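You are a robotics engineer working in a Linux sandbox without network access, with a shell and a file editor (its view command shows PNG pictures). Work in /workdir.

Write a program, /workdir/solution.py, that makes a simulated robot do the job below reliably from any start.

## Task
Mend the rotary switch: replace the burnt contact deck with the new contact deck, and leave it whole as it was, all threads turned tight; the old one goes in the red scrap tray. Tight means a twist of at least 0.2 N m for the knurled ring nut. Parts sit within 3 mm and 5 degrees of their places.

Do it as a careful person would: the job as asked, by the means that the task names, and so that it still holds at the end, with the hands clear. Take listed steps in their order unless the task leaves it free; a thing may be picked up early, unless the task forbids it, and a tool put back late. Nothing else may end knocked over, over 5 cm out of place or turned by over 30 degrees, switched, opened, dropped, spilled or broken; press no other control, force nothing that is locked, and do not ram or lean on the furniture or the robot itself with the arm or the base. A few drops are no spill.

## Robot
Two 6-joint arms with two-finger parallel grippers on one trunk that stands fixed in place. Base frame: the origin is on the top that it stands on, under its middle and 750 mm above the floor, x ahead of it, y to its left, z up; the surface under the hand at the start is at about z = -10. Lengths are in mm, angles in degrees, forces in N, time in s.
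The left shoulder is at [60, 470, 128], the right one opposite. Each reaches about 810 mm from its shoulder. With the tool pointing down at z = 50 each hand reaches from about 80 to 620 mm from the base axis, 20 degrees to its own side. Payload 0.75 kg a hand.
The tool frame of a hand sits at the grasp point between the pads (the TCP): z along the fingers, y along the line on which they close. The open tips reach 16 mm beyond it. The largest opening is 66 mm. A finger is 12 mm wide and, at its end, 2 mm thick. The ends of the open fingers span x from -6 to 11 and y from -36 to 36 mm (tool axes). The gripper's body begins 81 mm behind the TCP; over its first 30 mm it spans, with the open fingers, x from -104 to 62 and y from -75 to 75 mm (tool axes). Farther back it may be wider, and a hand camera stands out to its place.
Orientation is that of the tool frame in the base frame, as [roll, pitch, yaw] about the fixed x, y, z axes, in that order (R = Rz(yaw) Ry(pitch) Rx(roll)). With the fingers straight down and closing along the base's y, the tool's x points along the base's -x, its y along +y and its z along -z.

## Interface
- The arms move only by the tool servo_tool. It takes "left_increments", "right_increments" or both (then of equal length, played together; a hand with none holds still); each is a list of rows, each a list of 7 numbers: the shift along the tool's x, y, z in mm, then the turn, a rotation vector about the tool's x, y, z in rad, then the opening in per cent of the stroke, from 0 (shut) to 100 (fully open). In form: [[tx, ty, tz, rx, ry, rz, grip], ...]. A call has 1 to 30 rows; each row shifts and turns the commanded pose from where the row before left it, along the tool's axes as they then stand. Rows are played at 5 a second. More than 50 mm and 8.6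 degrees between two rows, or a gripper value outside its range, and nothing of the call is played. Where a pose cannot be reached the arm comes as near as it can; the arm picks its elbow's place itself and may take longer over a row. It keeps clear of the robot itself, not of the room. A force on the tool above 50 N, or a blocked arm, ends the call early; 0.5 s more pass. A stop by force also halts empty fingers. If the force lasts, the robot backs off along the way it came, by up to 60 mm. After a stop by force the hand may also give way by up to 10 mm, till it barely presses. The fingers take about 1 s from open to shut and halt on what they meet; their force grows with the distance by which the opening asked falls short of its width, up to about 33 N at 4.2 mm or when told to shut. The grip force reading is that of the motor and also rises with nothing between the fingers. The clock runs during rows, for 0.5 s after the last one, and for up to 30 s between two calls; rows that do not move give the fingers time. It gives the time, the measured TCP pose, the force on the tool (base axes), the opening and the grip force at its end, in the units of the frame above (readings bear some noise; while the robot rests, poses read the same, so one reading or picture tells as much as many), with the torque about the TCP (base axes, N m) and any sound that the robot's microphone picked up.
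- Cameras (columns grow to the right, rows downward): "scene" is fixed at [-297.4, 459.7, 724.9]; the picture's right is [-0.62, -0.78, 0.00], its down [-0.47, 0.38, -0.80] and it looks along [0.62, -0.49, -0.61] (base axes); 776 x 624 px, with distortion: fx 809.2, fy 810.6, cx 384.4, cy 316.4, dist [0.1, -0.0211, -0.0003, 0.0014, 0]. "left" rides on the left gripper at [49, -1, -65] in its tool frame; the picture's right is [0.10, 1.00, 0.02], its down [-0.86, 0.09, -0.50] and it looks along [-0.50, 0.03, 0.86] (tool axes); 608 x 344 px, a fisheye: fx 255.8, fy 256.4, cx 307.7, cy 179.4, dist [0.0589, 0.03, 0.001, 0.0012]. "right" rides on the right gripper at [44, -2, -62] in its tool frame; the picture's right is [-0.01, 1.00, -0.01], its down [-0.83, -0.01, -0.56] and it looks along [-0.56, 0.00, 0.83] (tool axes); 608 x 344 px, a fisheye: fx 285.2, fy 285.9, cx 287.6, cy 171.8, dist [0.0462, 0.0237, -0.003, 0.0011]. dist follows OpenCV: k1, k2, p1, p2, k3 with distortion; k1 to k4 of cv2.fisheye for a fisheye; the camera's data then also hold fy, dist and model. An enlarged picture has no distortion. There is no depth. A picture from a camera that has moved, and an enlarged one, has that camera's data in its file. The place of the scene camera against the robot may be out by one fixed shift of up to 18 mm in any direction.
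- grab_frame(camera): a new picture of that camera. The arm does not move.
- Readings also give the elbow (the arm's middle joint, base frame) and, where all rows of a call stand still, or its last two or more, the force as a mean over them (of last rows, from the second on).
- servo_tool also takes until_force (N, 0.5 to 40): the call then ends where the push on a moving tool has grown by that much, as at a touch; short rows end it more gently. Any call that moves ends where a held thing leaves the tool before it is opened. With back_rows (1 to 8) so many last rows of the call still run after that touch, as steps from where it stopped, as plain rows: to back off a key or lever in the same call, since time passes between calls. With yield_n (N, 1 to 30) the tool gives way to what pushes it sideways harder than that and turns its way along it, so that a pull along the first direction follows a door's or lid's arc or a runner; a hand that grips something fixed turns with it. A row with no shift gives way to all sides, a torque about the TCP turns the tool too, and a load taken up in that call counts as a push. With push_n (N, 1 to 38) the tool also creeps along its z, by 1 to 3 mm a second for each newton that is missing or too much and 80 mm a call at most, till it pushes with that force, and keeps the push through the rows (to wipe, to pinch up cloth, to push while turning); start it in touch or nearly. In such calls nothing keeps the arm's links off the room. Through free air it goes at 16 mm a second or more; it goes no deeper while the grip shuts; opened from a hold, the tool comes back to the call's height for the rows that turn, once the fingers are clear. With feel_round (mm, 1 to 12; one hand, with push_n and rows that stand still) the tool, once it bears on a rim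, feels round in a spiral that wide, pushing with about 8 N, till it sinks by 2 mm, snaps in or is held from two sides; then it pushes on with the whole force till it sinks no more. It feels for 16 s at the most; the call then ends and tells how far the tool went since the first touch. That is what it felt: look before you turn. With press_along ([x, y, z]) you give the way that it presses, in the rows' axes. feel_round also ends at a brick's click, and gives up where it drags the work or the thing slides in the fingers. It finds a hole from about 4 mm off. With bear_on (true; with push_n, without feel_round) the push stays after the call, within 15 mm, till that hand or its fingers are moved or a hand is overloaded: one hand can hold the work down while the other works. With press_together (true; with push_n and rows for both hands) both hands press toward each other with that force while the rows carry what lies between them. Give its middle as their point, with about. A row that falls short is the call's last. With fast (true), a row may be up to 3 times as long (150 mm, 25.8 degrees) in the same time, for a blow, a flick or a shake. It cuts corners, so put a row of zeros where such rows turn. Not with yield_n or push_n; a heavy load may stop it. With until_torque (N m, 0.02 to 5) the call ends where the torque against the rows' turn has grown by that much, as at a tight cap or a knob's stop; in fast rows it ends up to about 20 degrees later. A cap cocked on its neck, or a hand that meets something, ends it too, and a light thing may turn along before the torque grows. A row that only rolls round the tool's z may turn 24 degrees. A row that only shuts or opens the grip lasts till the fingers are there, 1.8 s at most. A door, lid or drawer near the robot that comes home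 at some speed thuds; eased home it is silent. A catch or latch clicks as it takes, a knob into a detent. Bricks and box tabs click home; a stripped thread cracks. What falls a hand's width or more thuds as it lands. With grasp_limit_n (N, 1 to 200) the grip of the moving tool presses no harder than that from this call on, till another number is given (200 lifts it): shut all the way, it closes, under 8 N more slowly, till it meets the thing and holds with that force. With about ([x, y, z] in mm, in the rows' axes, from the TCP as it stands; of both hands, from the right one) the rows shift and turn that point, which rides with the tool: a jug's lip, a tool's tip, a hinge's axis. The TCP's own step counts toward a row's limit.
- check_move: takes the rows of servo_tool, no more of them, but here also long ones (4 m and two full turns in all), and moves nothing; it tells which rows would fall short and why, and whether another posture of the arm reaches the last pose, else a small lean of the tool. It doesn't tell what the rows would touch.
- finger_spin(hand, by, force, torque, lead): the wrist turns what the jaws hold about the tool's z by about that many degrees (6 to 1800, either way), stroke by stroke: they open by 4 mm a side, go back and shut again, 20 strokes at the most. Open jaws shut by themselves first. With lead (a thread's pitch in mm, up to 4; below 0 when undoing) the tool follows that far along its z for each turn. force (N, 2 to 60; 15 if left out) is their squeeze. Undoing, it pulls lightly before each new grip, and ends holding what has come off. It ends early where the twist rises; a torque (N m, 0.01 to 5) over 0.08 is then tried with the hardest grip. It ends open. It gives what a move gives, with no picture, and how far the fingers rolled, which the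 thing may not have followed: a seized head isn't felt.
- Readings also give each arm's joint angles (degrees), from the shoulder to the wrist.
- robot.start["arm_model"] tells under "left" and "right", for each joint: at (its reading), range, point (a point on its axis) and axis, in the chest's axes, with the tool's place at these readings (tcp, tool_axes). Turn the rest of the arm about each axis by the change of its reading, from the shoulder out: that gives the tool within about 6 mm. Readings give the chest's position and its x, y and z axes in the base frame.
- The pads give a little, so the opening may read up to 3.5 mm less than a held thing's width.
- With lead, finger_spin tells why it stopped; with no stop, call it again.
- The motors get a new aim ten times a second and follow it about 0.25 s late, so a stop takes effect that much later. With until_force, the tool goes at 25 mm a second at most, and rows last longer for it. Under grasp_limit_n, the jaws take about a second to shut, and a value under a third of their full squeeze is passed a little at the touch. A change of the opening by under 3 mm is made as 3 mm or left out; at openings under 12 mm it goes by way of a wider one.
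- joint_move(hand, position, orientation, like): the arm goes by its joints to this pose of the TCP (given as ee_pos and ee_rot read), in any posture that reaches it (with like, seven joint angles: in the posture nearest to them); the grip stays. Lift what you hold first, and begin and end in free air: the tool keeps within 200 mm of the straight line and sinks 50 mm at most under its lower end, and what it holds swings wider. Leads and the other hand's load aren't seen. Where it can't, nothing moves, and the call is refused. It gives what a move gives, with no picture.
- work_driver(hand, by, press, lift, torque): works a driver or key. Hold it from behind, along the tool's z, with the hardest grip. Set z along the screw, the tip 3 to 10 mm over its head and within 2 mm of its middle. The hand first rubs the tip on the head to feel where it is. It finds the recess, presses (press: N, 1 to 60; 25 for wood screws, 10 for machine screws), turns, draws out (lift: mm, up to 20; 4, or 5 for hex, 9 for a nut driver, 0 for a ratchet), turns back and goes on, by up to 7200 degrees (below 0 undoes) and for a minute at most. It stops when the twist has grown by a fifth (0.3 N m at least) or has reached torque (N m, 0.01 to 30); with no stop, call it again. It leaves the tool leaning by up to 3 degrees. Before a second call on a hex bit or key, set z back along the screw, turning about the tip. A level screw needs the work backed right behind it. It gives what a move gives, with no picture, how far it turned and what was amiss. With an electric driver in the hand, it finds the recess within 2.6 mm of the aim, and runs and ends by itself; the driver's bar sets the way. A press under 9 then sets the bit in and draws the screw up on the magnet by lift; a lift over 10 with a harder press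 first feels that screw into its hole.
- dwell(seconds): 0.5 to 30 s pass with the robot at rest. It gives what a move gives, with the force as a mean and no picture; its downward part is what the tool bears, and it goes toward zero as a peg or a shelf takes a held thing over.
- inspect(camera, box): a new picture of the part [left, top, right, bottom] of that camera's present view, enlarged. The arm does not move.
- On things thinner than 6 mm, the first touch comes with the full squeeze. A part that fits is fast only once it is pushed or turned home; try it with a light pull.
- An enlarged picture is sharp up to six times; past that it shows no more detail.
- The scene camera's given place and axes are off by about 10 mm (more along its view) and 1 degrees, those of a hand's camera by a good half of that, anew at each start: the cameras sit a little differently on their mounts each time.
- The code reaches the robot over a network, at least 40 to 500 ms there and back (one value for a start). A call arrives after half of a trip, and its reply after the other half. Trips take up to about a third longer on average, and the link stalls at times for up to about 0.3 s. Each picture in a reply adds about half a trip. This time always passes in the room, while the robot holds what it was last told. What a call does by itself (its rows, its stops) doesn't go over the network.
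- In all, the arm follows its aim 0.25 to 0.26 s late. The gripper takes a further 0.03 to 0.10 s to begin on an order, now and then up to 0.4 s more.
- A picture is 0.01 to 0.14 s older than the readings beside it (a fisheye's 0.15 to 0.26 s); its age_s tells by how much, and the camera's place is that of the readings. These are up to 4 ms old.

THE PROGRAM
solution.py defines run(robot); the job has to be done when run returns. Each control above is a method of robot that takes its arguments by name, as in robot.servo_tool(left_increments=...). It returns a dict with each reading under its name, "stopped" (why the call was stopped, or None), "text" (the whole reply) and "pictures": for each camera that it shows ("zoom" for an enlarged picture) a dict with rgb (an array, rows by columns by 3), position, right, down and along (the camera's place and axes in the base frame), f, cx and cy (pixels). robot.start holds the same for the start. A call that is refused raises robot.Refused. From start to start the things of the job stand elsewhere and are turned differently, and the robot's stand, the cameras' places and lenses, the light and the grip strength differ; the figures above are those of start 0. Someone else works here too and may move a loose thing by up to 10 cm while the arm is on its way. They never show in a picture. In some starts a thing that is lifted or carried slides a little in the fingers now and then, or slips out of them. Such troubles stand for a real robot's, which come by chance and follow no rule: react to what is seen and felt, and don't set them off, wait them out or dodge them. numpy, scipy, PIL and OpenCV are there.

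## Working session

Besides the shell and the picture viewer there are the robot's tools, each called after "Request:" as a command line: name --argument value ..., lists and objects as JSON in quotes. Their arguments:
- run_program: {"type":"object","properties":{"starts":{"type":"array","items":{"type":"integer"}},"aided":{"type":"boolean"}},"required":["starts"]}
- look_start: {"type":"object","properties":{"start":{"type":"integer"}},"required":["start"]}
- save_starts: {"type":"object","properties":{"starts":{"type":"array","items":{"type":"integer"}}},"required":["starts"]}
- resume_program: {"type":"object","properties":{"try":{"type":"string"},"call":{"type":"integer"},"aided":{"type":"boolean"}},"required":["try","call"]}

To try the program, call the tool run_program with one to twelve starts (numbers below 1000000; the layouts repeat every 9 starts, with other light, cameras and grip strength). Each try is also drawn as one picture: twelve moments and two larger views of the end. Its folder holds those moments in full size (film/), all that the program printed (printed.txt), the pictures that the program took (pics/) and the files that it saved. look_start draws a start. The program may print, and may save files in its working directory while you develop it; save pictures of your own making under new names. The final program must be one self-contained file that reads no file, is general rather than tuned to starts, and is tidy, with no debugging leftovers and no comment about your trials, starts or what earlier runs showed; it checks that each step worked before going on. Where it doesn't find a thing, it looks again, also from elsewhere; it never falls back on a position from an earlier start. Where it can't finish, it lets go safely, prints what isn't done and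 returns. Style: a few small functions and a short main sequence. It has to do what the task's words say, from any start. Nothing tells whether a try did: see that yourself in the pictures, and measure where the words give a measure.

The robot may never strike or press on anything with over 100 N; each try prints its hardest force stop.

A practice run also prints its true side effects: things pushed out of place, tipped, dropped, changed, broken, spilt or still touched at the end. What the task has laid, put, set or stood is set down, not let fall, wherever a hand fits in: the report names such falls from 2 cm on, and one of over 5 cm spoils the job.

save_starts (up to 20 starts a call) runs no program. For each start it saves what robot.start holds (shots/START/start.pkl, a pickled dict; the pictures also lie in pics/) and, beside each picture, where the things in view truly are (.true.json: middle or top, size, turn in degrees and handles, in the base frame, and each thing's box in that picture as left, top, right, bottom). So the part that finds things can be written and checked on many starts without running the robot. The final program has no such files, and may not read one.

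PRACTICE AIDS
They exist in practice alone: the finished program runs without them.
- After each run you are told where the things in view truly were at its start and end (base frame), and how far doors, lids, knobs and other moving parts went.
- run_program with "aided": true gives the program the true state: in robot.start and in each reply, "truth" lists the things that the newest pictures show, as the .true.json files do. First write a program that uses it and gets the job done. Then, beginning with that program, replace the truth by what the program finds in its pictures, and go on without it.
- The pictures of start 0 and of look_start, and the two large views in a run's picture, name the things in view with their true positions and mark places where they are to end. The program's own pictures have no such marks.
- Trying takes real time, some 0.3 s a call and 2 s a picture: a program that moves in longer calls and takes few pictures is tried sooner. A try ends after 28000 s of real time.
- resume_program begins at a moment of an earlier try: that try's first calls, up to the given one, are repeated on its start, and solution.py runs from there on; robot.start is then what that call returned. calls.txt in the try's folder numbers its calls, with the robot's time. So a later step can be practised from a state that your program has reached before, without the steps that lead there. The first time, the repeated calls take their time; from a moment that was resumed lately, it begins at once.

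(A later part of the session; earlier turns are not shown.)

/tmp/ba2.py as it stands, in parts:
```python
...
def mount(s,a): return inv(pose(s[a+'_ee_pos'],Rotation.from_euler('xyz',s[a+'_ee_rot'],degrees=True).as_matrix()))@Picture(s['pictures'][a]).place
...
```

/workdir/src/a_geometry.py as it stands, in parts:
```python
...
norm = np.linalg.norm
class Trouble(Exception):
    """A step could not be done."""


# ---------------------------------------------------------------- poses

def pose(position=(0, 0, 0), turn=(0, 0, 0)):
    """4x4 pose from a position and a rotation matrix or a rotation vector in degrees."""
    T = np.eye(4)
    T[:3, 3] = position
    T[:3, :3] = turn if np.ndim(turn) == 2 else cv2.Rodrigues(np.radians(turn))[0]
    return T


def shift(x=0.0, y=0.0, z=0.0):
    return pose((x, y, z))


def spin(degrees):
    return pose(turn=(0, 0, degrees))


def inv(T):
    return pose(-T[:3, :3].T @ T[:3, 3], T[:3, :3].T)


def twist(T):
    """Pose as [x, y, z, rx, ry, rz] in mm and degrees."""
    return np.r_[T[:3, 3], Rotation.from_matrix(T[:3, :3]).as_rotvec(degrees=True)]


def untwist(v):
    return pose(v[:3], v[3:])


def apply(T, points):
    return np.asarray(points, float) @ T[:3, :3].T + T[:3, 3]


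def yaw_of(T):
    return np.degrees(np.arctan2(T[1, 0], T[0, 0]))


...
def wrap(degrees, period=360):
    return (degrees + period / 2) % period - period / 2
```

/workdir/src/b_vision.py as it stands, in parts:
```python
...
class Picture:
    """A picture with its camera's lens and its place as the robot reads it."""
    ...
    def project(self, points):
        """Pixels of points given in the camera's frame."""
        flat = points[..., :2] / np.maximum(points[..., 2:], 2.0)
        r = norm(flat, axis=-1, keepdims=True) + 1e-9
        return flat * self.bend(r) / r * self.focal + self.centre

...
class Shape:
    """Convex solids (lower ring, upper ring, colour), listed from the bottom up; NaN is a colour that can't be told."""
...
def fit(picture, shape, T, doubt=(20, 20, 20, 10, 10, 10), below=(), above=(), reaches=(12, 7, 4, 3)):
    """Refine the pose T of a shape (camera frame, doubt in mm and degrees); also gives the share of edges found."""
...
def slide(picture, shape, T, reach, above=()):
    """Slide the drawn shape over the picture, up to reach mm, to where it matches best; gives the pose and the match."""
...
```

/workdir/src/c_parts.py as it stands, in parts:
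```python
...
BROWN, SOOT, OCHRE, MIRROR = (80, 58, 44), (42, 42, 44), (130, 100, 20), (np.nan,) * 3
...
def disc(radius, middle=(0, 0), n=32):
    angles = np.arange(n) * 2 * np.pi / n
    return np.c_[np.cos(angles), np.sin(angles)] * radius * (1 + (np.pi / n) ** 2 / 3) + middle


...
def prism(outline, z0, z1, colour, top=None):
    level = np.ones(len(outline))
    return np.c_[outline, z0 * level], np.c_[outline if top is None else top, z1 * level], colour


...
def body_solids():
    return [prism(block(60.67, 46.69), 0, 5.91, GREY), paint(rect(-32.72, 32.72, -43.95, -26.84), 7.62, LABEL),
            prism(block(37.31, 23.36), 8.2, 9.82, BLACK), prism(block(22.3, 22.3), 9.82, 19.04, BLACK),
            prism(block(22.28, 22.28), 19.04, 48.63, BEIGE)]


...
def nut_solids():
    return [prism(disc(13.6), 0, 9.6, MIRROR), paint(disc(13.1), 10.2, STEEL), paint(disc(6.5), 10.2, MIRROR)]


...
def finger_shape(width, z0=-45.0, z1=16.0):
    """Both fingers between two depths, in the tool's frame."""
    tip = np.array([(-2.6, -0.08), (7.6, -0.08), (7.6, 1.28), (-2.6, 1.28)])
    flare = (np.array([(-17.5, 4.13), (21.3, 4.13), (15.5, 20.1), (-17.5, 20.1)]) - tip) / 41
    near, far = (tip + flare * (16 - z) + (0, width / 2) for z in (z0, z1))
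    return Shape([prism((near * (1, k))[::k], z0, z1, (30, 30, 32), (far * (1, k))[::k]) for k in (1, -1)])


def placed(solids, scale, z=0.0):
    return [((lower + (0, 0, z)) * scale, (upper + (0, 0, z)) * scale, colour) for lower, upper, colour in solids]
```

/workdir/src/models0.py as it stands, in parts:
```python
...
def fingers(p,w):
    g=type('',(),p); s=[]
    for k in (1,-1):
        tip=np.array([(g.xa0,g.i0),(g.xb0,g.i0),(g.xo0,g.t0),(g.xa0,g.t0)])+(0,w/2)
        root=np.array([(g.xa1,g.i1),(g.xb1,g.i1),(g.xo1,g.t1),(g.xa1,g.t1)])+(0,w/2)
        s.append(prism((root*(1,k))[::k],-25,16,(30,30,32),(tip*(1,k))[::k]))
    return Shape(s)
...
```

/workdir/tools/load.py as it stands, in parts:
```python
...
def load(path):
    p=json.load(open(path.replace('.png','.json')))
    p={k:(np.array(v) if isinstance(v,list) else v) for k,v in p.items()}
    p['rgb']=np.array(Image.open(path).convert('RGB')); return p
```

View /tmp/m.png

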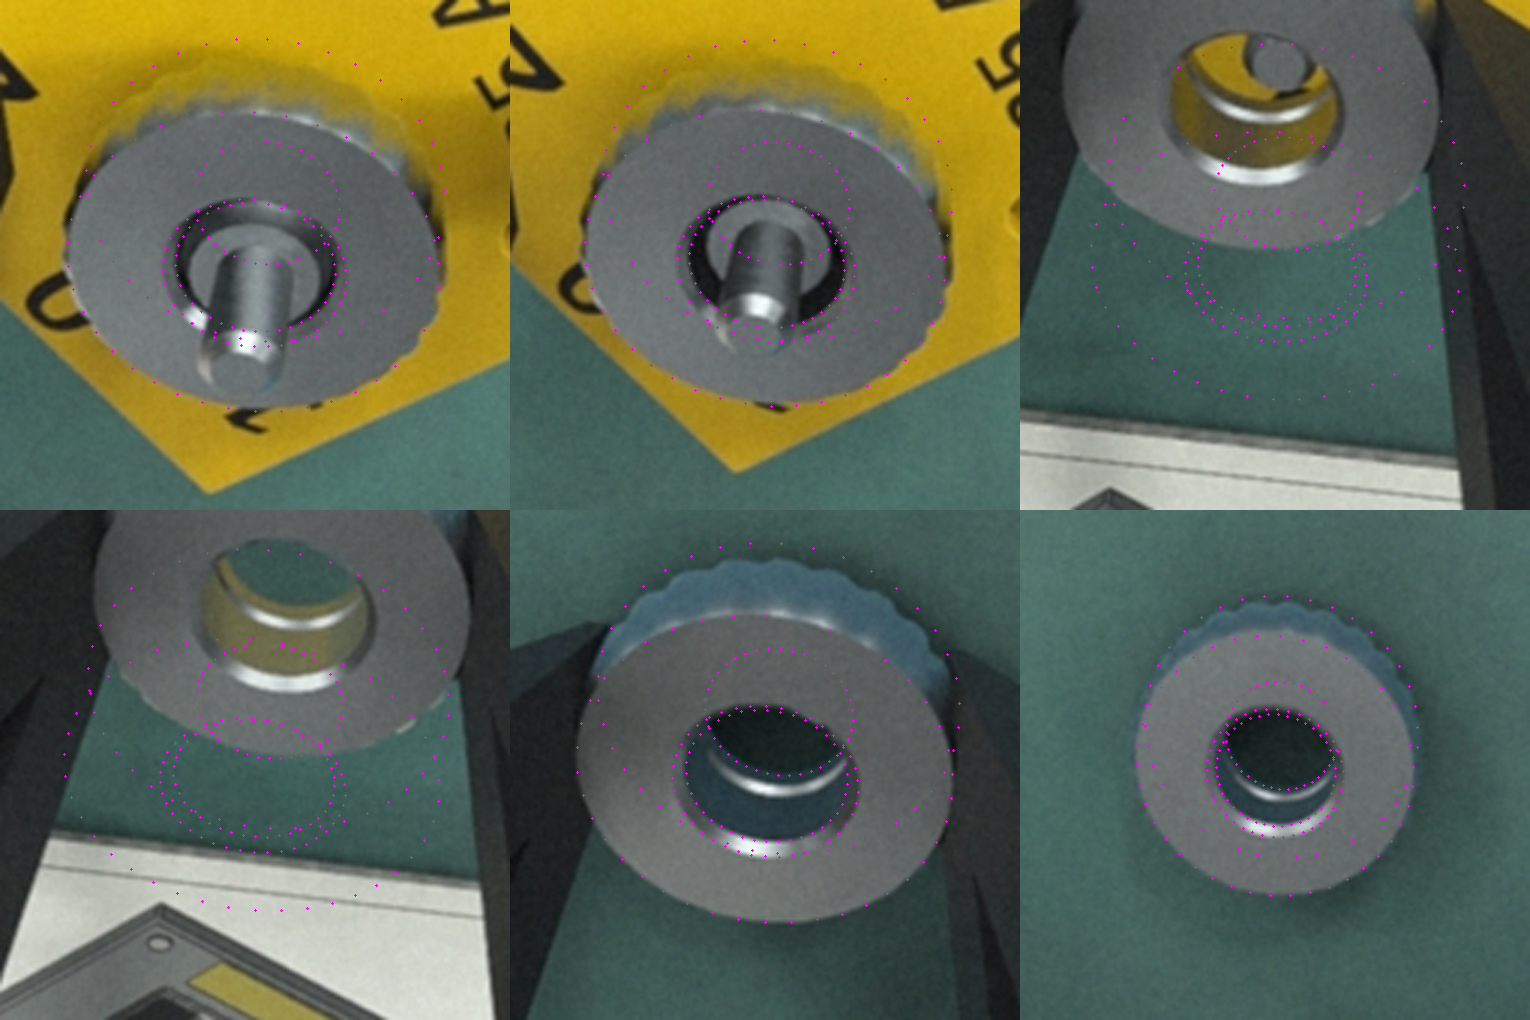

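```bash
cd /workdir; mkdir -p old; cp src/d_arm.py old/d_arm1.py; cp src/dev1.py old/; 
python3 - <<'E'
p='src/a_geometry.py'; t=open(p).read()
t=t.replace('''    """A step could not be done."""
''','''    """A step could not be done."""


class Setback(Trouble):
    """A step went wrong in a way that calls for looking again and another try."""


def log(*words): print(*words)  # DEV
''')
open(p,'w').write(t)
p='src/c_parts.py'; t=open(p).read()
t=t.replace("prism(disc(13.6), 0, 9.6, MIRROR)","prism(disc(13.6), 1.2, 9.6, MIRROR)")
open(p,'w').write(t)
E
cat > src/d_arm.py <<'E'
from c_parts import *


# ---------------------------------------------------------------- one arm

DOWN = pose(turn=(0, 180, 0))
MOVING_JOINTS = [0, 1, 3, 4, 5, 6]
DRAG = np.array([0.15, 1.0, 0.6, 0.3, 0.35, 0.1])  # degrees by which friction holds a joint back
STRETCH = 595.0  # farthest that the wrist is sent from the shoulder


def hanging(position, yaw=0.0, lean=0.0):
    """The tool with its fingers down, leant about the line on which they close."""
    return shift(*position) @ spin(yaw) @ DOWN @ pose(turn=(0, lean, 0))


class Arm:
    """An arm, with what is known of its friction and of how its readings and its camera's mount are off."""

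    def __init__(self, robot, side):
        self.robot, self.side = robot, side
        model, chest = robot.start["arm_model"][side], np.array(robot.start["chest position"])
        self.zero = np.array(model["at"])[MOVING_JOINTS]
        self.pivots = np.array(model["point"])[MOVING_JOINTS] + chest
        self.axes = np.array(model["axis"])[MOVING_JOINTS]
        self.rest = pose(model["tcp"] + chest, Rotation.from_matrix(np.transpose(model["tool_axes"])).as_matrix())
        self.shoulder, self.wrist = self.pivots[1], apply(inv(self.rest), self.pivots[4])
        self.sign = np.sign(self.shoulder[1])
        self.note(robot.start)
        self.command, self.opening, self.load = self.reading, 100.0, None
        self.lens = Picture(robot.start["pictures"][side])
        self.mount = inv(self.reading) @ self.lens.place
        self.skew, self.offset = np.eye(3), np.zeros(3)
        self.lead = np.c_[np.zeros(6), DRAG]
        self.lead_doubt = np.tile(np.diag([0.25, 0.04]), (6, 1, 1))

    def note(self, reply):
        def value(name):
            return np.array(reply[f"{self.side}_{name}"], float)

        self.reading = pose(value("ee_pos"), Rotation.from_euler("xyz", value("ee_rot"), degrees=True).as_matrix())
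        self.joints, self.width = value("joint angles")[MOVING_JOINTS], float(value("grip_width"))
        self.force, self.torque = value("force"), value("wrist_torque")
        return reply

    @property
    def tool(self):
        """Where the tool truly is."""
        return pose(self.reading[:3, 3] + self.offset, self.skew @ self.reading[:3, :3])

    @property
    def camera(self):
        return self.tool @ self.mount

    def anchor(self, camera):
        """Take in that the camera was seen to stand at this pose."""
        tool = camera @ inv(self.mount)
        self.offset, self.skew = tool[:3, 3] - self.reading[:3, 3], tool[:3, :3] @ self.reading[:3, :3].T

    def as_read(self, T):
        return pose(T[:3, 3] - self.offset, self.skew.T @ T[:3, :3])

    def forward(self, joints):
        T = np.eye(4)
        for pivot, axis, angle in zip(self.pivots, self.axes, joints - self.zero):
            T = T @ pose(pivot, axis * angle) @ pose(-pivot)
        return T @ self.rest

    def jacobian(self):
        """The tool's twist for one degree of each joint."""
        back = inv(self.forward(self.joints))
        return np.array([twist(back @ self.forward(self.joints + 0.01 * j)) for j in np.eye(6)]).T / 0.01

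    def bearing(self, T):
        x, y, _ = T[:3, 3] - self.shoulder
        return np.degrees(np.arctan2(y, x))

    def roll_at(self, T):
        """The turn of the last joint, anticlockwise from above, with the tool at T."""
        return wrap(yaw_of(T @ DOWN) - self.bearing(T))

    def overreach(self, T):
        """The level vector by which T lies too far from the shoulder."""
        x, y, z = apply(self.as_read(T), self.wrist) - self.shoulder
        return np.array([x, y, 0]) * max(0, 1 - np.sqrt(STRETCH ** 2 - z ** 2) / np.hypot(x, y))

    def line(self, start, goal, stride):
        """Poses up to the goal, at most stride mm apart, turning the way that the last joint allows."""
        turn = self.roll_at(goal) + self.bearing(goal) - self.roll_at(start) - self.bearing(start)
        way, lean = goal[:3, 3] - start[:3, 3], twist(inv(spin(turn) @ start) @ goal)[3:]
        count = int(max(norm(way) / stride, (abs(turn) + norm(lean)) / 8)) + 1
        return [pose(start[:3, 3] + k * way, (spin(k * turn) @ start @ pose(turn=k * lean))[:3, :3])
                for k in np.arange(1, count + 1) / count]

    def play(self, poses):
        """Command these poses, one row each."""
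        for first in range(0, len(poses), 30):
            rows = []
            for T in poses[first:first + 30]:
                step = twist(inv(self.command) @ T)
                rows.append([*step[:3].tolist(), *np.radians(step[3:]).tolist(), self.opening])
                self.command = T
                self.lead_doubt += np.diag([0.25, 0.02]) * norm(step[:3]) / 300
            stopped = self.note(self.robot.servo_tool(**{f"{self.side}_increments": rows}))["stopped"]
            if stopped:
                self.command = self.reading
                self.lead_doubt += np.diag([1.0, 0.0])
                raise Setback(stopped)

    def go(self, T, stride=25.0):
        """A long move through free air."""
        self.play(self.line(self.command, self.as_read(pose(-self.overreach(T)) @ T), stride))

    def glide(self, T, stride=8.0, free=True):
        """A short straight move, each joint led by its sag and friction; what a free move misses corrects these."""
        goal, J, before = self.as_read(pose(-self.overreach(T)) @ T), self.jacobian(), self.reading
        turns = np.linalg.solve(J, twist(inv(before) @ goal))
        ways = np.c_[np.ones(6), np.sign(turns) * (np.abs(turns) > 0.2 * DRAG)]
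        lead = untwist(J @ (self.lead * ways).sum(axis=1))
        self.play(self.line(self.command, before @ lead, 25) + self.line(before @ lead, goal @ lead, stride))
        miss = np.linalg.solve(self.jacobian(), twist(inv(self.reading) @ goal))
        telling = free & ((np.abs(turns - miss) > 0.1 * DRAG) | (np.abs(miss) > 0.3 * DRAG))
        spread = (self.lead_doubt * ways[:, None]).sum(axis=2)
        gain = spread * (telling / ((spread * ways).sum(axis=1) + 0.02))[:, None]
        self.lead += gain * miss[:, None]
        self.lead_doubt -= gain[:, :, None] * spread[:, None]
        log('    glide', turns, 'miss', twist(inv(self.reading) @ goal), miss, 'lead', self.lead.T.ravel())

    def reach(self, T, within=1.0):
        """Glide to T, and again while the tool is farther off than within mm."""
        for _ in range(5):
            if norm(twist(inv(self.tool) @ T) * (1, 1, 0.7, 0.6, 0.6, 0.6)) < within:
                return
            self.glide(T)

    def roll(self, degrees, stride=23.0):
        """Turn the last joint alone, anticlockwise from above."""
        count = int(abs(degrees) / stride) + 1
        self.play([self.command @ spin(-degrees * (i + 1) / count) for i in range(count)])

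    def open_to(self, mm):
        self.opening = float(np.clip(mm / 0.66, 0, 100))
        self.play([self.command])

    def look(self, wide=False):
        """A picture from the hand at rest: the whole view, or its middle enlarged."""
        self.note(self.robot.dwell(seconds=0.5))
        if wide:
            return Picture(self.robot.grab_frame(camera=self.side)["pictures"][self.side])
        middle, height = int(self.lens.project(apply(inv(self.mount), (0, 0, 30)))[0]), int(self.lens.size[1])
        box = [middle - height // 2, 0, middle + height // 2, int(0.75 * height)]
        return Picture(self.robot.inspect(camera=self.side, box=box)["pictures"]["zoom"])

    def calibrate(self):
        """Find where the camera sits on the hand from how it sees the fingers."""
        picture = self.look()
        tips, knuckles = finger_shape(self.width, -14), finger_shape(self.width, -45, -14)
        fits = []
        for depth in (-15, -10, -5, 0, 5, 10, 15):
            T = shift(z=depth) @ inv(self.mount)
            T, _ = slide(picture, tips, T, 15, [(knuckles, T)])
            for reaches in ((16, 10), (6, 4, 3)):
                T, share = fit(picture, tips, T, (10, 10, 10, 0.003, 0.003, 0.003), above=[(knuckles, T)], reaches=reaches)
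            fits.append((share, depth, T))
        share, _, T = max(fits)
        log('mount', share, (inv(T) - self.mount)[:3, 3])
        self.mount = inv(T)
E
cat > src/dev1.py <<'E'
from d_arm import *
import pickle, os
np.set_printoptions(precision=2,suppress=True,linewidth=250)
class Log:
    def __init__(s,r): s.r=r; s.start=r.start; s.Refused=r.Refused; s.n=0; s.loud=True
    def __getattr__(s,name):
        if name.startswith('__'): raise AttributeError(name)
        def call(**k):
            r=getattr(s.r,name)(**k); s.n+=1
            if s.loud and 'time' in r and name!='dwell':
                a='right' if 'right_increments' in k or k.get('hand')=='right' else 'left'
                extra=[l for l in r['text'].split('\n') if not l.startswith(('left_','right_','left joints','right joints','chest','time'))]
                print(f"  #{s.n} {a[0]} t{r['time']}",r[a+'_ee_pos'],r[a+'_ee_rot'],'F',r[a+'_force'],'M',r[a+'_wrist_torque'],'w',r[a+'_grip_width'],*extra)
            return r
        return call
SEAT=dict(burnt=48.63,deck=48.63,plate=63.6,nut=71.5,knob=82.82)
SOL=dict(burnt=burnt_solids,deck=deck_solids,plate=plate_solids,nut=nut_solids,knob=knob_solids)
def stack(names,s): return Shape(placed(body_solids(),s)+sum([placed(SOL[n](),s,SEAT[n]) for n in names],[]))
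def sight(a,sh,S,rough=False,above=(),tag=None):
    pic=a.look(); T=inv(a.camera)@S; ab=[*above,(finger_shape(a.width),inv(a.mount))]
    if rough: T,m=slide(pic,sh,T,30,ab)
    T,q=fit(pic,sh,T,above=ab,reaches=(20,12,7,4,3) if rough else (10,6,4,3))
    if tag: pickle.dump(dict(pic=pic,T=T,mount=a.mount,w=a.width,reading=a.reading),open(tag+'.pkl','wb'))
    return T,q
def save(name,a,**k):
    d={x:v for x,v in a.__dict__.items() if x!='robot'}
    pickle.dump((d,k),open(name+'.state','wb')); print('SAVED',name,a.robot.n)
def restore(robot,path,side='left'):
    d,k=pickle.load(open(path,'rb')); a=Arm.__new__(Arm); a.robot=robot; a.side=side; a.__dict__.update(d); a.note(robot.start)
    if 'wide' in d and 'lead' not in d:
        a.lens=a.wide; a.opening=float(a.grip); a.load=None; a.shoulder, a.wrist = a.pivots[1], apply(inv(a.rest), a.pivots[4]); a.sign=1
        a.lead=np.c_[np.zeros(6),DRAG]; a.lead_doubt=np.tile(np.diag([.25,.04]),(6,1,1))
    return a,k
HOLD=dict(burnt=19,deck=19,plate=17.5,nut=18,knob=30.5)
class Dev:
    def __init__(d,robot,a,S,s): d.robot,d.a,d.S,d.s=robot,a,S,s
    def at(d,z,yaw=90,x=0,y=0): return d.S@hanging([x,y,z],yaw)
    def see(d,names,rough=False,**k):
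        a,S=d.a,d.S
        T,q=sight(a,stack(names,d.s),S,rough,**k); old=a.tool; a.anchor(S@inv(T)); print('see',round(q,2),twist(inv(old)@a.tool),'tool',(inv(S)@a.tool)[:3,3],(inv(S)@a.tool)[:2,2]*57.3)
    def save(d,n,**k): save(n,d.a,S=d.S,s=d.s,**k)
    def shape(d,n): return Shape(placed(SOL[n](),d.s))
    def travel(d,T):
        a=d.a; a.glide(shift(z=140-a.tool[2,3])@a.tool,15); a.go(shift(z=140-T[2,3])@T); a.glide(T,15)
    def pick(d,n,P,yaw):
        a=d.a; G=hanging([0,0,HOLD[n]],yaw)@shift(x=-2); a.open_to(66 if n not in('knob','nut') else 42); d.travel(shift(z=30)@P@G)
        pic=a.look(); ab=[(finger_shape(a.width),inv(a.mount))]; T,m=slide(pic,d.shape(n),inv(a.camera)@P,25,ab); T,q=fit(pic,d.shape(n),T,(10,10,5,.7,.7,10 if n!='nut' else .01),above=ab)
        print('found',n,m,q,twist(inv(P)@a.camera@T)); P=a.camera@T
        a.reach(shift(z=12)@P@G,1.5); a.reach(P@G); a.open_to(0); d.grip=inv(a.tool)@P; print('grip',twist(d.grip@G))
        a.glide(shift(z=25)@a.tool); d.G=G; d.held(n)
    def held(d,n,names=None,tag=None):
        a=d.a; pic=a.look(); M=inv(a.mount); sh=d.shape(n); top=apply(d.grip,sh.corners)[:,2].min()
        ab=[(finger_shape(a.width,-45,top),M)]; T,q=fit(pic,sh,M@d.grip,(3,3,3,1,1,2 if n!='nut' else .01),above=ab,reaches=(10,6,4,3))
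        d.grip=a.mount@T; print('held',n,round(q,2),twist(d.grip@d.G),'on switch',twist(inv(d.S)@a.tool@d.grip))
        if names is not None:
            U,q=fit(pic,stack(names,d.s),inv(a.camera)@d.S,(3,3,3,.2,.2,.5),above=[(sh,T),(finger_shape(a.width),M)],reaches=(6,4,3)); print('     direct',round(q,2),twist(inv(U)@T))
        if tag: pickle.dump(dict(pic=pic,T=inv(a.camera)@d.S,mount=a.mount,w=a.width,grip=d.grip,reading=a.reading),open(tag+'.pkl','wb'))
    def over(d,z,x=0,y=0): 
        return d.S@shift(x,y,z*d.s)@inv(d.grip)
    def part(d): return twist(inv(d.S)@d.a.tool@d.grip)
    def lower(d,z0,z1,x=0,y=0,step=2.5,limit=2.5):
        for z in np.linspace(z0,z1,int(np.ceil((z0-z1)/step))+1)[1:]:
            d.a.glide(d.over(z,x,y),free=False); p=d.part(); print('   lower',round(z,1),p,d.a.force)
            if p[2]-z*d.s>limit: return False
        return True
E
cat > solution.py <<'E'
import sys; sys.path.insert(0,'/workdir/src')
from dev1 import *
def run(robot):
    robot=Log(robot); a,k=restore(robot,'/workdir/runs/010_start1/empty.state'); S,s=k['S'],k['s']; d=Dev(robot,a,S,s)
    a.go(d.at(140,0)); a.glide(d.at(118,0)); d.see([],tag='e5')
    d.pick('burnt',pose([278,327,-6],[0,0,-85]),0)
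    d.travel(d.over(108)); a.reach(d.over(99)); d.held('burnt',[]); d.save('deck',grip=d.grip,G=d.G)
    for x,y in [(0,0),(1,0),(2,0),(-1,0),(-2,0),(0,1),(0,2),(0,-1),(0,-2)]:
        a.glide(d.over(93,x,y),free=False); a.reach(d.over(86,x,y),.8); print('TRY',x,y,d.part(),d.lower(86,76,x,y)); d.held('burnt',[])
    a.glide(d.over(93),free=False); a.reach(d.over(86),.8); print('DECK',d.lower(86,46)); d.held('burnt',[]); a.open_to(60); a.glide(d.at(110,0)); d.see(['burnt'])
    d.pick('plate',pose([202,309,-6],[0,0,-91]),0)
    d.travel(d.over(108)); a.reach(d.over(99)); d.held('plate',['burnt']); a.reach(d.over(86),.8); print('PLATE',d.lower(86,61)); d.held('plate',['burnt']); 
    a.open_to(66); a.glide(d.at(118,0)); d.see(['burnt','plate']); d.save('plate')
E
```

```text
(no output)
```

Request:
resume_program --try "010_start1" --call 269 --aided true

```text
start 1: the program ran to its end; ended at 548 s after 174 calls; force stops 0; side effects: none; picture: runs/013_start1/film.png
truly, at the start (base frame, mm): new contact deck middle [185.0, -53.0, 2.0], turned -48.0 degrees; scale plate middle [296.0, 90.0, 61.0], turned -84.0 degrees; knurled ring nut middle [296.0, 90.0, 72.0], turned -5.0 degrees; pointer knob middle [297.0, 90.0, 90.0], turned -84.0 degrees; burnt contact deck middle [296.0, 90.0, 50.0], turned -84.0 degrees; red scrap tray top [277.0, -198.0, -2.0], turned -100.0 degrees; red scrap tray middle [277.0, -198.0, 6.0], turned -100.0 degrees; switch leaflet middle [552.0, 61.0, 122.0], turned -89.0 degrees
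truly, at the end (base frame, mm): new contact deck middle [185.0, -53.0, 2.0], turned -48.0 degrees; scale plate middle [296.0, 90.0, 61.0], turned -82.0 degrees; knurled ring nut middle [289.0, 249.0, -1.0], turned -115.0 degrees; pointer knob middle [217.0, 228.0, 7.0], turned -91.0 degrees; burnt contact deck middle [295.0, 90.0, 50.0], turned -84.0 degrees; red scrap tray top [277.0, -198.0, -2.0], turned -100.0 degrees; switch leaflet middle [552.0, 61.0, 122.0], turned -89.0 degrees; red scrap tray middle [277.0, -198.0, 6.0], turned -100.0 degrees
.06 -0.71  0.24  0.66 -0.16] miss [-0.53  0.12 -0.91  0.18 -0.3  -0.02] [-0.12 -0.09 -0.03  0.3  -0.08 -0.18] lead [ 0.18  0.04 -0.06 -0.14 -0.18  0.16  0.17  0.81  0.45  0.21  0.28  0.25]
held plate 0.73 [ 1.64 -0.28  3.17  0.02 -2.93 -0.23] on switch [-0.43 -0.33 94.85 -0.1  -2.84  0.26]
     direct 0.84 [-0.49 -0.14 95.31 -0.08 -2.83  0.32]
  #165 l t539.0 [292.5, 81.2, 103.1] [-177.6, -0.3, 99.7] F [-8.5, 14.3, -3.4] M [-0.4, -0.13, 0.03] w 52.8
    glide [ 0.57  2.43 -1.93 -1.26  2.04  0.64] miss [ 0.01 -0.2  -0.67 -0.01  0.02 -0.12] [ 0.03 -0.04 -0.07 -0.02  0.13  0.16] lead [ 0.19  0.02 -0.1  -0.15 -0.13  0.24  0.18  0.8   0.46  0.21  0.3   0.28]
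  #166 l t540.1 [292.5, 81.0, 100.2] [-177.8, -0.5, 99.8] F [5.9, -7.9, 3.4] M [0.34, 0.2, 0.02] w 52.8
    glide [ 0.03  0.09  0.21 -0.01 -0.29  0.14] miss [ 0.22 -0.18 -1.09  0.19 -0.18 -0.01] [-0.1  -0.17  0.05  0.25  0.03 -0.14] lead [ 0.19  0.02 -0.1  -0.15 -0.13  0.24  0.18  0.8   0.46  0.21  0.3   0.28]
   lower 83.5 [ 0.13  0.22 81.83  0.19  0.17 -0.02] [ 5.9 -7.9  3.4]
  #167 l t541.3 [292.6, 80.8, 99.5] [-177.8, -0.4, 99.8] F [4.2, -7.8, 3.8] M [0.34, 0.18, -0.03] w 52.8
    glide [-0.1  -0.03  0.33  0.25 -0.38 -0.16] miss [ 0.42 -0.18  0.69  0.19 -0.08 -0.02] [-0.08 -0.05  0.22  0.21 -0.16 -0.13] lead [ 0.19  0.02 -0.1  -0.15 -0.13  0.24  0.18  0.8   0.46  0.21  0.3   0.28]
   lower 81.0 [ 0.38  0.3  81.12  0.19  0.07 -0.03] [ 4.2 -7.8  3.8]
  #168 l t542.4 [292.6, 80.8, 99.3] [-177.8, -0.3, 99.8] F [1.7, -4.2, 4.8] M [0.44, 0.13, 0.01] w 52.8
    glide [-0.08  0.09  0.5   0.21 -0.58 -0.14] miss [ 0.41 -0.09  2.97  0.19  0.02 -0.02] [-0.07  0.14  0.38  0.17 -0.42 -0.11] lead [ 0.19  0.02 -0.1  -0.15 -0.13  0.24  0.18  0.8   0.46  0.21  0.3   0.28]
   lower 78.5 [ 0.42  0.3  80.91  0.19 -0.03 -0.03] [ 1.7 -4.2  4.8]
PLATE False
held plate 0.82 [ 1.64 -0.12  3.56  0.32 -3.72 -0.07] on switch [ 0.64  0.38 80.4  -0.12 -0.81 -0.18]
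     direct 0.91 [ 0.71  0.65 81.43 -0.11 -0.79 -0.19]
  #171 l t545.1 [292.5, 80.5, 99.2] [-177.7, -0.3, 99.8] F [1.1, -3.8, 4.1] M [0.42, 0.14, -0.01] w 65.8
  #172 l t546.7 [290.9, 84.1, 112.7] [-177.4, 2.0, 100.1] F [8.8, -15.4, 1.5] M [0.39, 0.11, -0.04] w 65.8
    glide [-0.72 -3.45  2.18  1.22 -1.34 -0.73] miss [ 0.58  0.74 -3.16 -0.19 -0.59 -0.05] [-0.16 -0.62  0.35  0.06 -0.34 -0.11] lead [ 0.1  -0.32  0.11 -0.11 -0.33  0.17  0.2   1.01  0.51  0.22  0.35  0.3 ]
see 0.72 [ 0.46 -0.37 -0.69 -0.18 -0.2   0.03] tool [ -0.06  -0.66 115.6 ] [-0.2  -0.02]
SAVED plate 174
```

```bash
cd /workdir; grep -v -e '^  #' -e '    glide' runs/013_start1/printed.txt | cut -c1-150; cp runs/013_start1/printed.txt data/p013.txt; cp runs/013_start1/e5.pkl data/tear1
```

```text
see 0.87 [ 0.16 -0.6   0.35 -1.23  0.13 -0.15] tool [ -0.22  -1.34 115.07] [-0.36  0.85]
found burnt 0.6453325748443604 0.7218045112781954 [ 0.51  3.73 -1.34  0.12  0.53  0.96]
grip [-0.45  1.16 -0.18 -0.2  -0.25 -0.07]
held burnt 0.76 [-0.56 -0.32  0.18 -1.07 -0.2  -0.2 ] on switch [-238.      8.74   23.01    1.09    0.57   -0.01]
held burnt 0.77 [-0.65 -0.36  0.36 -1.34 -0.09 -0.21] on switch [-1.55 -0.75 97.24  0.26  0.79  0.01]
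     direct 0.84 [-1.16 -1.21 96.89  0.26  0.78 -0.02]
SAVED deck 30
   lower 83.5 [-0.25 -0.69 82.92 -0.14 -0.01 -0.03] [-6.6  9.   0.7]
   lower 81.0 [ 0.21 -0.14 80.42 -0.14 -0.01 -0.03] [ 1.6 -3.5  5.9]
   lower 78.5 [ 0.31 -0.38 79.01  0.06 -0.11 -0.03] [ 4.7 -8.5  3.2]
   lower 76.0 [ 0.23 -0.51 75.52 -0.04  0.09 -0.02] [-3.4  3.   1.2]
TRY 0 0 [-0.65  0.16 84.91  0.15 -0.11 -0.13] True
held burnt 0.78 [-0.62 -0.33  0.31 -1.4   0.01 -0.19] on switch [ 0.17 -0.46 75.37  0.02  0.19 -0.04]
     direct 0.87 [-0.09 -0.86 74.8   0.01  0.19 -0.12]
   lower 83.5 [ 0.58 -0.39 82.26  0.03 -0.11  0.05] [ 4.2 -8.   2.9]
   lower 81.0 [ 0.94 -0.21 76.58 -0.18  0.4  -0.13] [-6.5 11.  -1.3]
   lower 78.5 [ 0.64 -0.14 76.08 -0.08  0.4  -0.13] [  9.2 -14.7  -0.9]
   lower 76.0 [ 1.13  0.01 75.47 -0.07  0.19  0.06] [ 4.6 -8.6  2.8]
TRY 1 0 [ 1.28 -0.06 86.07  0.03 -0.01  0.06] True
held burnt 0.77 [-0.64 -0.37  0.35 -1.52  0.03 -0.25] on switch [ 1.14  0.01 75.43  0.05  0.2   0.12]
     direct 0.88 [ 0.6  -0.32 74.68  0.05  0.24  0.01]
   lower 83.5 [ 2.53 -0.52 84.52  0.05 -0.19  0.  ] [ 5.  -5.6  3.7]
   lower 81.0 [ 2.78 -0.35 84.22  0.05 -0.29 -0.  ] [ 1.9 -4.2 13.5]
TRY 2 0 [ 1.81  0.01 86.13 -0.05  0.01  0.01] False
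held burnt 0.79 [-0.63 -0.35  0.28 -1.47  0.05 -0.22] on switch [ 2.76 -0.34 84.29 -0.01 -0.26 -0.03]
     direct 0.89 [ 2.75 -0.75 83.49  0.02 -0.31 -0.11]
   lower 83.5 [-0.8  -0.04 84.    0.1  -0.07  0.08] [ 6.3 -8.3  4.7]
   lower 81.0 [ 0.1  -0.53 80.4  -0.2  -0.17  0.08] [-0.9  1.5  2.9]
   lower 78.5 [ 0.01 -0.42 80.4  -0.21 -0.16 -0.12] [ 2.5 -5.   2.4]
   lower 76.0 [ 0.06 -0.49 75.49 -0.12 -0.36 -0.13] [ 2.7 -4.4  5.9]
TRY -1 0 [-0.66  0.21 85.5  -0.   -0.07  0.08] True
held burnt 0.77 [-0.61 -0.34  0.26 -1.53  0.08 -0.22] on switch [ 0.04 -0.47 75.31 -0.06 -0.33 -0.14]
     direct 0.87 [-0.01 -0.69 74.52 -0.05 -0.32 -0.25]
   lower 83.5 [-1.27 -0.2  86.31  0.06 -0.24  0.17] [ 2.6 -3.8 11.5]
TRY -2 0 [-1.36 -0.09 86.52  0.04 -0.23 -0.13] False
held burnt 0.67 [-1.03 -0.23  2.33 -0.95  2.04 -0.41] on switch [-1.47 -0.24 84.32 -0.52  1.72  0.33]
     direct 0.87 [-1.68 -0.5  83.84 -0.52  1.73  0.29]
   lower 83.5 [ 0.99  1.54 83.58  0.16 -0.17 -0.14] [-0.1  0.7  4.5]
   lower 81.0 [ 0.41  0.73 80.78 -0.03 -0.18  0.05] [ 4.7 -9.3  4. ]
   lower 78.5 [ 0.2   0.68 76.68  0.05 -0.16 -0.35] [ 1.6 -3.1  6.1]
   lower 76.0 [ 0.72  1.14 76.67  0.04 -0.36 -0.35] [ 4.1 -7.3  3.6]
TRY 0 1 [-0.52  0.18 84.98 -0.14  0.03 -0.04] True
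held burnt 0.75 [-1.08 -0.19  2.49 -0.6   2.33 -0.34] on switch [ 0.68  1.06 76.52 -0.29 -0.07 -0.33]
     direct 0.86 [ 0.5   0.59 75.75 -0.28 -0.02 -0.49]
   lower 83.5 [-0.19  2.08 84.22  0.02 -0.19 -0.02] [ 8.  -9.8  9.6]
   lower 81.0 [-0.1   2.   84.12  0.13 -0.19  0.08] [ 1.9  0.  11.7]
TRY 0 2 [-0.3   2.04 84.43 -0.07  0.11  0.09] False
held burnt 0.72 [-1.14 -0.21  2.64 -0.42  2.33 -0.4 ] on switch [-0.    1.82 83.88 -0.06 -0.29  0.13]
     direct 0.86 [-0.06  1.62 83.16 -0.04 -0.2   0.02]
   lower 83.5 [-0.34 -0.59 83.08  0.13 -0.08 -0.05] [ 1.9 -3.3  6. ]
   lower 81.0 [ 0.26 -0.26 79.68  0.14  0.01  0.05] [ 1.7 -2.9  6.4]
   lower 78.5 [ 0.14 -0.23 77.18  0.14 -0.19  0.04] [  6.7 -10.3   2.9]
   lower 76.0 [ 0.14 -0.23 77.08  0.14 -0.19  0.04] [-2.8  5.  -2.3]
TRY 0 -1 [-0.51 -0.92 86.78  0.03  0.02 -0.05] True
held burnt 0.77 [-1.1  -0.15  2.56 -0.22  2.37 -0.26] on switch [ 0.09 -0.24 77.15 -0.06 -0.15 -0.1 ]
     direct 0.85 [-0.06 -0.66 76.15 -0.04 -0.13 -0.19]
   lower 83.5 [ 0.37 -1.3  85.65  0.14 -0.15 -0.09] [ 3.  -7.   3.7]
TRY 0 -2 [ 0.34 -2.2  85.56  0.13 -0.05 -0.19] False
held burnt 0.79 [-1.11 -0.14  2.54 -0.13  2.39 -0.23] on switch [ 0.37 -1.21 85.57  0.05 -0.13 -0.12]
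     direct 0.87 [ 0.42 -1.56 84.65  0.07 -0.1  -0.15]
   lower 83.5 [-0.05 -0.5  80.17 -0.04 -0.14  0.07] [ 0.7 -0.9  3.4]
   lower 81.0 [-0.17 -0.39 80.07 -0.04 -0.04  0.08] [-4.3  6.  -4.4]
   lower 78.5 [ 0.03 -0.26 76.28 -0.14  0.26  0.09] [-2.9  3.1  2.8]
   lower 76.0 [ 0.31 -0.28 73.48 -0.14  0.06  0.08] [  7.1 -10.5   2.4]
   lower 73.5 [ 0.28 -0.23 72.27 -0.04 -0.14  0.07] [  5.5 -11.2   3.3]
   lower 71.0 [ 1.22  0.32 72.27  0.06 -0.34  0.07] [ 3.8 -5.9  4. ]
   lower 68.5 [ 0.3  -0.03 66.67 -0.04 -0.14  0.07] [ 1.1 -3.7  5.4]
   lower 66.0 [ 0.2  -0.02 66.77 -0.04 -0.14  0.07] [-4.6  5.4 -3.2]
   lower 63.5 [ 0.32 -0.18 62.48 -0.15  0.07 -0.02] [ 0.9 -3.3  4.3]
   lower 61.0 [ 0.36 -0.04 62.07 -0.05 -0.03 -0.02] [ 5.  -6.4  3.8]
   lower 58.5 [ 0.27  0.12 57.98 -0.15  0.27 -0.01] [ 2.8 -4.5  5.5]
   lower 56.0 [ 0.63  0.14 54.67 -0.04 -0.14  0.17] [ 6.4 -9.6  2.2]
   lower 53.5 [ 0.56  0.15 53.57 -0.04 -0.24  0.17] [ 4.9 -9.9  3.4]
   lower 51.0 [ 0.78 -0.04 50.87  0.05 -0.33 -0.03] [ 3.2 -4.8  6.3]
   lower 48.5 [ 0.74 -0.07 49.27 -0.04 -0.24  0.17] [-2.   1.3  4.6]
   lower 46.0 [ 1.24  0.08 48.87 -0.04 -0.44  0.16] [ 2.9 -6.5 18. ]
DECK False
held burnt 0.59 [-1.23 -0.08  2.51 -0.02  3.11 -0.24] on switch [ 1.15  0.14 48.94 -0.04  0.18  0.17]
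     direct 0.86 [ 0.29 -0.27 48.16 -0.05  0.13 -0.12]
see 0.82 [ 0.88  0.2   0.57  0.22 -0.48 -0.04] tool [ -0.16   1.07 108.  ] [ 0.51 -0.49]
found plate 0.8198748826980591 0.9139072847682119 [ 0.94  0.26 -1.73  0.43  0.31  0.65]
grip [ 0.59 -0.06  0.45  0.4   0.08  0.39]
held plate 0.96 [ 0.82 -0.19  0.62 -0.26  0.22  0.05] on switch [-225.34  -69.09   26.17    1.76   -0.44   -6.23]
held plate 0.73 [ 1.64 -0.28  3.17  0.02 -2.93 -0.23] on switch [-0.43 -0.33 94.85 -0.1  -2.84  0.26]
     direct 0.84 [-0.49 -0.14 95.31 -0.08 -2.83  0.32]
   lower 83.5 [ 0.13  0.22 81.83  0.19  0.17 -0.02] [ 5.9 -7.9  3.4]
   lower 81.0 [ 0.38  0.3  81.12  0.19  0.07 -0.03] [ 4.2 -7.8  3.8]
   lower 78.5 [ 0.42  0.3  80.91  0.19 -0.03 -0.03] [ 1.7 -4.2  4.8]
PLATE False
held plate 0.82 [ 1.64 -0.12  3.56  0.32 -3.72 -0.07] on switch [ 0.64  0.38 80.4  -0.12 -0.81 -0.18]
     direct 0.91 [ 0.71  0.65 81.43 -0.11 -0.79 -0.19]
see 0.72 [ 0.46 -0.37 -0.69 -0.18 -0.2   0.03] tool [ -0.06  -0.66 115.6 ] [-0.2  -0.02]
SAVED plate 174
```

```bash
cd /workdir
python3 - <<'E'
p='src/dev1.py'; t=open(p).read()
t=t[:t.index('    def lower(')]+'''    def lower(d,z1,step=2,push=5):
        a=d.a; J=a.jacobian(); w=np.sign(np.linalg.solve(J,[0,0,1,0,0,0]))*[0,1,1,0,1,0]
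        T=a.reading@untwist(J@(a.lead[:,0]+a.lead[:,1]*w)); a.play(a.line(a.command,T,4))
        while d.part()[2]>z1:
            a.play([shift(z=-step)@a.command]); print('   lower',d.part(),a.force)
            if a.force[2]>6+push: return False
        return True
'''
open(p,'w').write(t)
E
cat > solution.py <<'E'
import sys; sys.path.insert(0,'/workdir/src')
from dev1 import *
def run(robot):
    robot=Log(robot); a,k=restore(robot,'/workdir/runs/013_start1/plate.state'); S,s=k['S'],k['s']; d=Dev(robot,a,S,s)
    a.go(d.at(130,90)); a.glide(d.at(115,90)); d.see(['burnt','plate'])
    d.pick('nut',pose([289,249,-6],[0,0,-84]),90)
    d.travel(d.over(108)); a.reach(d.over(99)); d.held('nut',['burnt','plate']); a.reach(d.over(86),.8); print('NUT',d.lower(72)); d.held('nut',['burnt','plate']); d.save('nut',grip=d.grip,G=d.G)
    sh=d.shape('nut')
    def nut():
        pic=a.look(); T=inv(a.camera)@S; ab=[(finger_shape(a.width),inv(a.mount))]; st=stack(['burnt','plate'],s); T,q=fit(pic,st,T,above=ab)
        r=[fit(pic,sh,T@shift(z=z),(.5,.5,3,1,1,.01),below=[(st,T)],above=ab,reaches=(7,4,3)) for z in (72,75)]; N,q=max(r,key=lambda r:r[1]); print('nut',twist(inv(T)@N),q,'tool',(inv(T)@inv(a.mount))[:3,3]); return (inv(T)@N)[2,3]
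    a.roll(-210); a.open_to(40); z=nut()
    for i in range(7):
        a.roll(155-a.roll_at(a.command)); a.open_to(0)
        if z>73.2: a.roll(-310)
        else:
            d.save(f't{i}')
            for j in range(20):
                a.roll(-15,8); print('   turn',twist(inv(a.reading)@a.command)[5].round(2),a.torque[2],a.width)
                if abs(a.torque[2])>.4: a.open_to(40); nut(); d.save('tight'); return
        a.open_to(40); z=nut()
E
```

```text
(no output)
```

Request:
resume_program --try "013_start1" --call 443 --aided true

```text
start 1: the program ran to its end; ended at 671 s after 84 calls; force stops 0; side effects: none; picture: runs/014_start1/film.png
truly, at the start (base frame, mm): new contact deck middle [185.0, -53.0, 2.0], turned -48.0 degrees; scale plate middle [296.0, 90.0, 61.0], turned -84.0 degrees; knurled ring nut middle [296.0, 90.0, 72.0], turned -5.0 degrees; pointer knob middle [297.0, 90.0, 90.0], turned -84.0 degrees; burnt contact deck middle [296.0, 90.0, 50.0], turned -84.0 degrees; red scrap tray top [277.0, -198.0, -2.0], turned -100.0 degrees; red scrap tray middle [277.0, -198.0, 6.0], turned -100.0 degrees; switch leaflet middle [552.0, 61.0, 122.0], turned -89.0 degrees
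truly, at the end (base frame, mm): new contact deck middle [185.0, -53.0, 2.0], turned -48.0 degrees; scale plate middle [296.0, 90.0, 61.0], turned -85.0 degrees; knurled ring nut middle [296.0, 90.0, 71.0], turned -165.0 degrees; pointer knob middle [217.0, 228.0, 7.0], turned -91.0 degrees; burnt contact deck middle [296.0, 90.0, 50.0], turned -83.0 degrees; red scrap tray top [277.0, -198.0, -2.0], turned -100.0 degrees; switch leaflet middle [552.0, 61.0, 122.0], turned -89.0 degrees; red scrap tray middle [277.0, -198.0, 6.0], turned -100.0 degrees
632.3 [291.3, 86.8, 84.8] [176.9, -0.2, -33.7] F [1.8, -5.2, 4.5] M [0.28, 0.3, 0.01] w 39.7
nut [ 0.4   0.26 73.88 -0.02  0.57 -0.  ] 0.645933014354067 tool [-0.34  0.47 87.41]
  #61 l t637.4 [292.2, 87.5, 85.1] [178.1, -2.6, -84.6] F [-4.4, 5.0, -0.1] M [0.01, 0.03, -0.01] w 39.7
  #62 l t638.5 [291.7, 87.4, 85.1] [178.1, -2.5, -83.8] F [-2.5, 2.2, 2.2] M [-0.32, -0.17, -0.02] w 24.6
  #63 l t642.0 [290.6, 86.6, 85.0] [176.7, 0.1, -32.4] F [-5.0, 3.7, 1.0] M [-0.33, -0.08, 0.17] w 24.6
  #64 l t643.1 [291.1, 87.0, 84.8] [176.9, -0.1, -33.6] F [-2.5, 2.7, -0.6] M [-0.15, 0.04, 0.12] w 39.7
nut [ 0.08  0.14 73.5   0.08  0.2  -0.  ] 0.6298076923076923 tool [-1.06  0.32 87.7 ]
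  #67 l t648.3 [292.5, 87.6, 85.0] [178.1, -2.5, -84.4] F [-5.3, 8.0, -0.6] M [-0.15, -0.09, -0.01] w 39.7
  #68 l t649.4 [291.6, 87.0, 85.0] [177.9, -2.6, -83.8] F [-2.8, 1.1, 2.3] M [-0.15, -0.26, -0.04] w 24.6
  #69 l t652.9 [291.1, 86.5, 85.0] [176.7, 0.0, -32.5] F [-2.0, 1.1, 5.0] M [-0.03, -0.05, 0.15] w 24.6
  #70 l t654.0 [291.8, 86.9, 84.8] [176.9, -0.1, -33.7] F [-2.1, 0.2, 1.8] M [0.14, 0.22, 0.03] w 39.7
nut [ 0.68 -0.18 72.44  0.29  0.77  0.  ] 0.6 tool [ 0.12  0.27 87.5 ]
  #73 l t659.1 [293.8, 87.6, 85.1] [178.2, -2.6, -84.4] F [1.0, -1.3, 2.2] M [0.03, -0.03, 0.0] w 39.7
  #74 l t660.3 [291.4, 86.6, 85.0] [178.1, -2.6, -83.8] F [2.1, -4.7, 3.0] M [0.12, 0.2, -0.05] w 24.6
SAVED t5 74
  #75 l t661.4 [291.6, 86.6, 84.9] [178.9, -3.0, -98.1] F [2.3, -3.9, 2.6] M [0.38, 0.29, 0.13] w 24.6
   turn 0.46 0.13 24.6
  #76 l t662.5 [291.9, 86.6, 84.9] [179.7, -3.2, -113.0] F [-7.6, 7.4, -0.9] M [-0.07, -0.2, 0.17] w 24.6
   turn 0.58 0.17 24.6
  #77 l t663.6 [292.3, 86.4, 84.8] [-179.4, -3.1, -127.9] F [-3.4, 0.7, 0.2] M [0.13, -0.03, 0.19] w 24.6
   turn 0.7 0.19 24.6
  #78 l t664.7 [292.5, 86.3, 84.8] [-178.6, -2.9, -142.8] F [-3.0, 2.7, -0.5] M [0.4, 0.21, 0.24] w 24.6
   turn 0.82 0.24 24.6
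  #79 l t665.9 [292.5, 86.0, 84.9] [-177.8, -2.5, -157.5] F [-0.8, -2.2, 0.8] M [0.43, 0.18, 0.25] w 24.6
   turn 1.13 0.25 24.6
  #80 l t667.0 [292.6, 85.9, 84.9] [-177.2, -1.9, -172.3] F [-0.6, -1.3, 0.0] M [0.29, 0.16, 0.24] w 24.6
   turn 1.33 0.24 24.6
  #81 l t668.1 [291.9, 85.9, 85.0] [-176.6, -1.4, 173.4] F [-7.1, 6.3, -0.5] M [-0.26, -0.32, 0.53] w 24.9
   turn 2.03 0.53 24.9
  #82 l t669.3 [292.6, 85.7, 85.4] [-176.6, -1.1, 171.3] F [-0.2, -1.3, 0.7] M [-0.26, -0.07, 0.08] w 40.0
nut [ 0.04 -0.42 72.38  0.09  0.09 -0.  ] 0.6780487804878049 tool [-0.23 -0.16 87.78]
SAVED tight 84
```

```bash
cd /workdir; grep -v -e '^  #' -e '    glide' runs/014_start1/printed.txt | cut -c1-150 | awk '/^   turn/{printf "%s/%s ",$2,$3; next}{print}'
```

```text
see 0.93 [ 0.88 -1.62 -0.04 -0.75  0.65 -0.09] tool [  2.25  -0.81 116.25] [-0.63 -0.76]
found nut 0.7398582696914673 0.7814569536423841 [ 0.81  1.67  0.1   0.01 -0.04  0.  ]
grip [-0.17 -0.31  0.25 -0.01 -0.09 -0.23]
held nut 0.69 [-0.07  0.11  0.19  0.08 -0.16 -0.23] on switch [-156.73   12.75   26.65    0.27   -0.33   -0.11]
held nut 0.62 [-1.53 -0.1   1.7   0.16  0.04 -0.23] on switch [ 0.21  1.35 97.25 -0.02 -0.01 -0.01]
     direct 0.95 [ 0.36  1.49 97.34  0.    0.01 -0.  ]
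   lower [-0.57  0.05 83.04  0.08  0.09 -0.01] [ 2.4 -2.8  5.6]
   lower [-0.21  0.22 80.74  0.08 -0.01 -0.01] [ 2.1 -5.   4.2]
   lower [-0.29  0.13 79.35  0.07 -0.11 -0.01] [ 2.8 -4.6  5.3]
   lower [-0.    0.3  77.44  0.08 -0.01 -0.01] [ 1.3 -2.8  5.6]
   lower [ 0.25  0.48 76.35  0.07 -0.11 -0.01] [ 3.1 -7.  10.6]
   lower [ 0.35  0.5  76.34  0.17 -0.11 -0.02] [ 5.3 -8.8 15.9]
NUT False
held nut 0.52 [-1.95 -0.1   2.34  0.1   0.42 -0.23] on switch [ 0.34  0.81 75.72 -0.2  -0.05 -0.02]
     direct 0.94 [ 0.36  0.83 75.74 -0.23  0.   -0.12]
SAVED nut 38
nut [ 0.12 -0.14 76.2   0.33  0.    0.  ] 0.66 tool [ 0.22  1.04 92.14]
nut [ 0.38  0.17 75.38 -0.03  0.52  0.  ] 0.6280193236714976 tool [ 0.03  1.38 89.38]
nut [ 0.27  0.19 74.63 -0.02  0.36 -0.  ] 0.6666666666666666 tool [ 0.03  0.68 88.12]
nut [ 0.4   0.26 73.88 -0.02  0.57 -0.  ] 0.645933014354067 tool [-0.34  0.47 87.41]
nut [ 0.08  0.14 73.5   0.08  0.2  -0.  ] 0.6298076923076923 tool [-1.06  0.32 87.7 ]
nut [ 0.68 -0.18 72.44  0.29  0.77  0.  ] 0.6 tool [ 0.12  0.27 87.5 ]
SAVED t5 74
0.46/0.13 0.58/0.17 0.7/0.19 0.82/0.24 1.13/0.25 1.33/0.24 2.03/0.53 nut [ 0.04 -0.42 72.38  0.09  0.09 -0.  ] 0.6780487804878049 tool [-0.23 -0.16 87.78]
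SAVED tight 84
```

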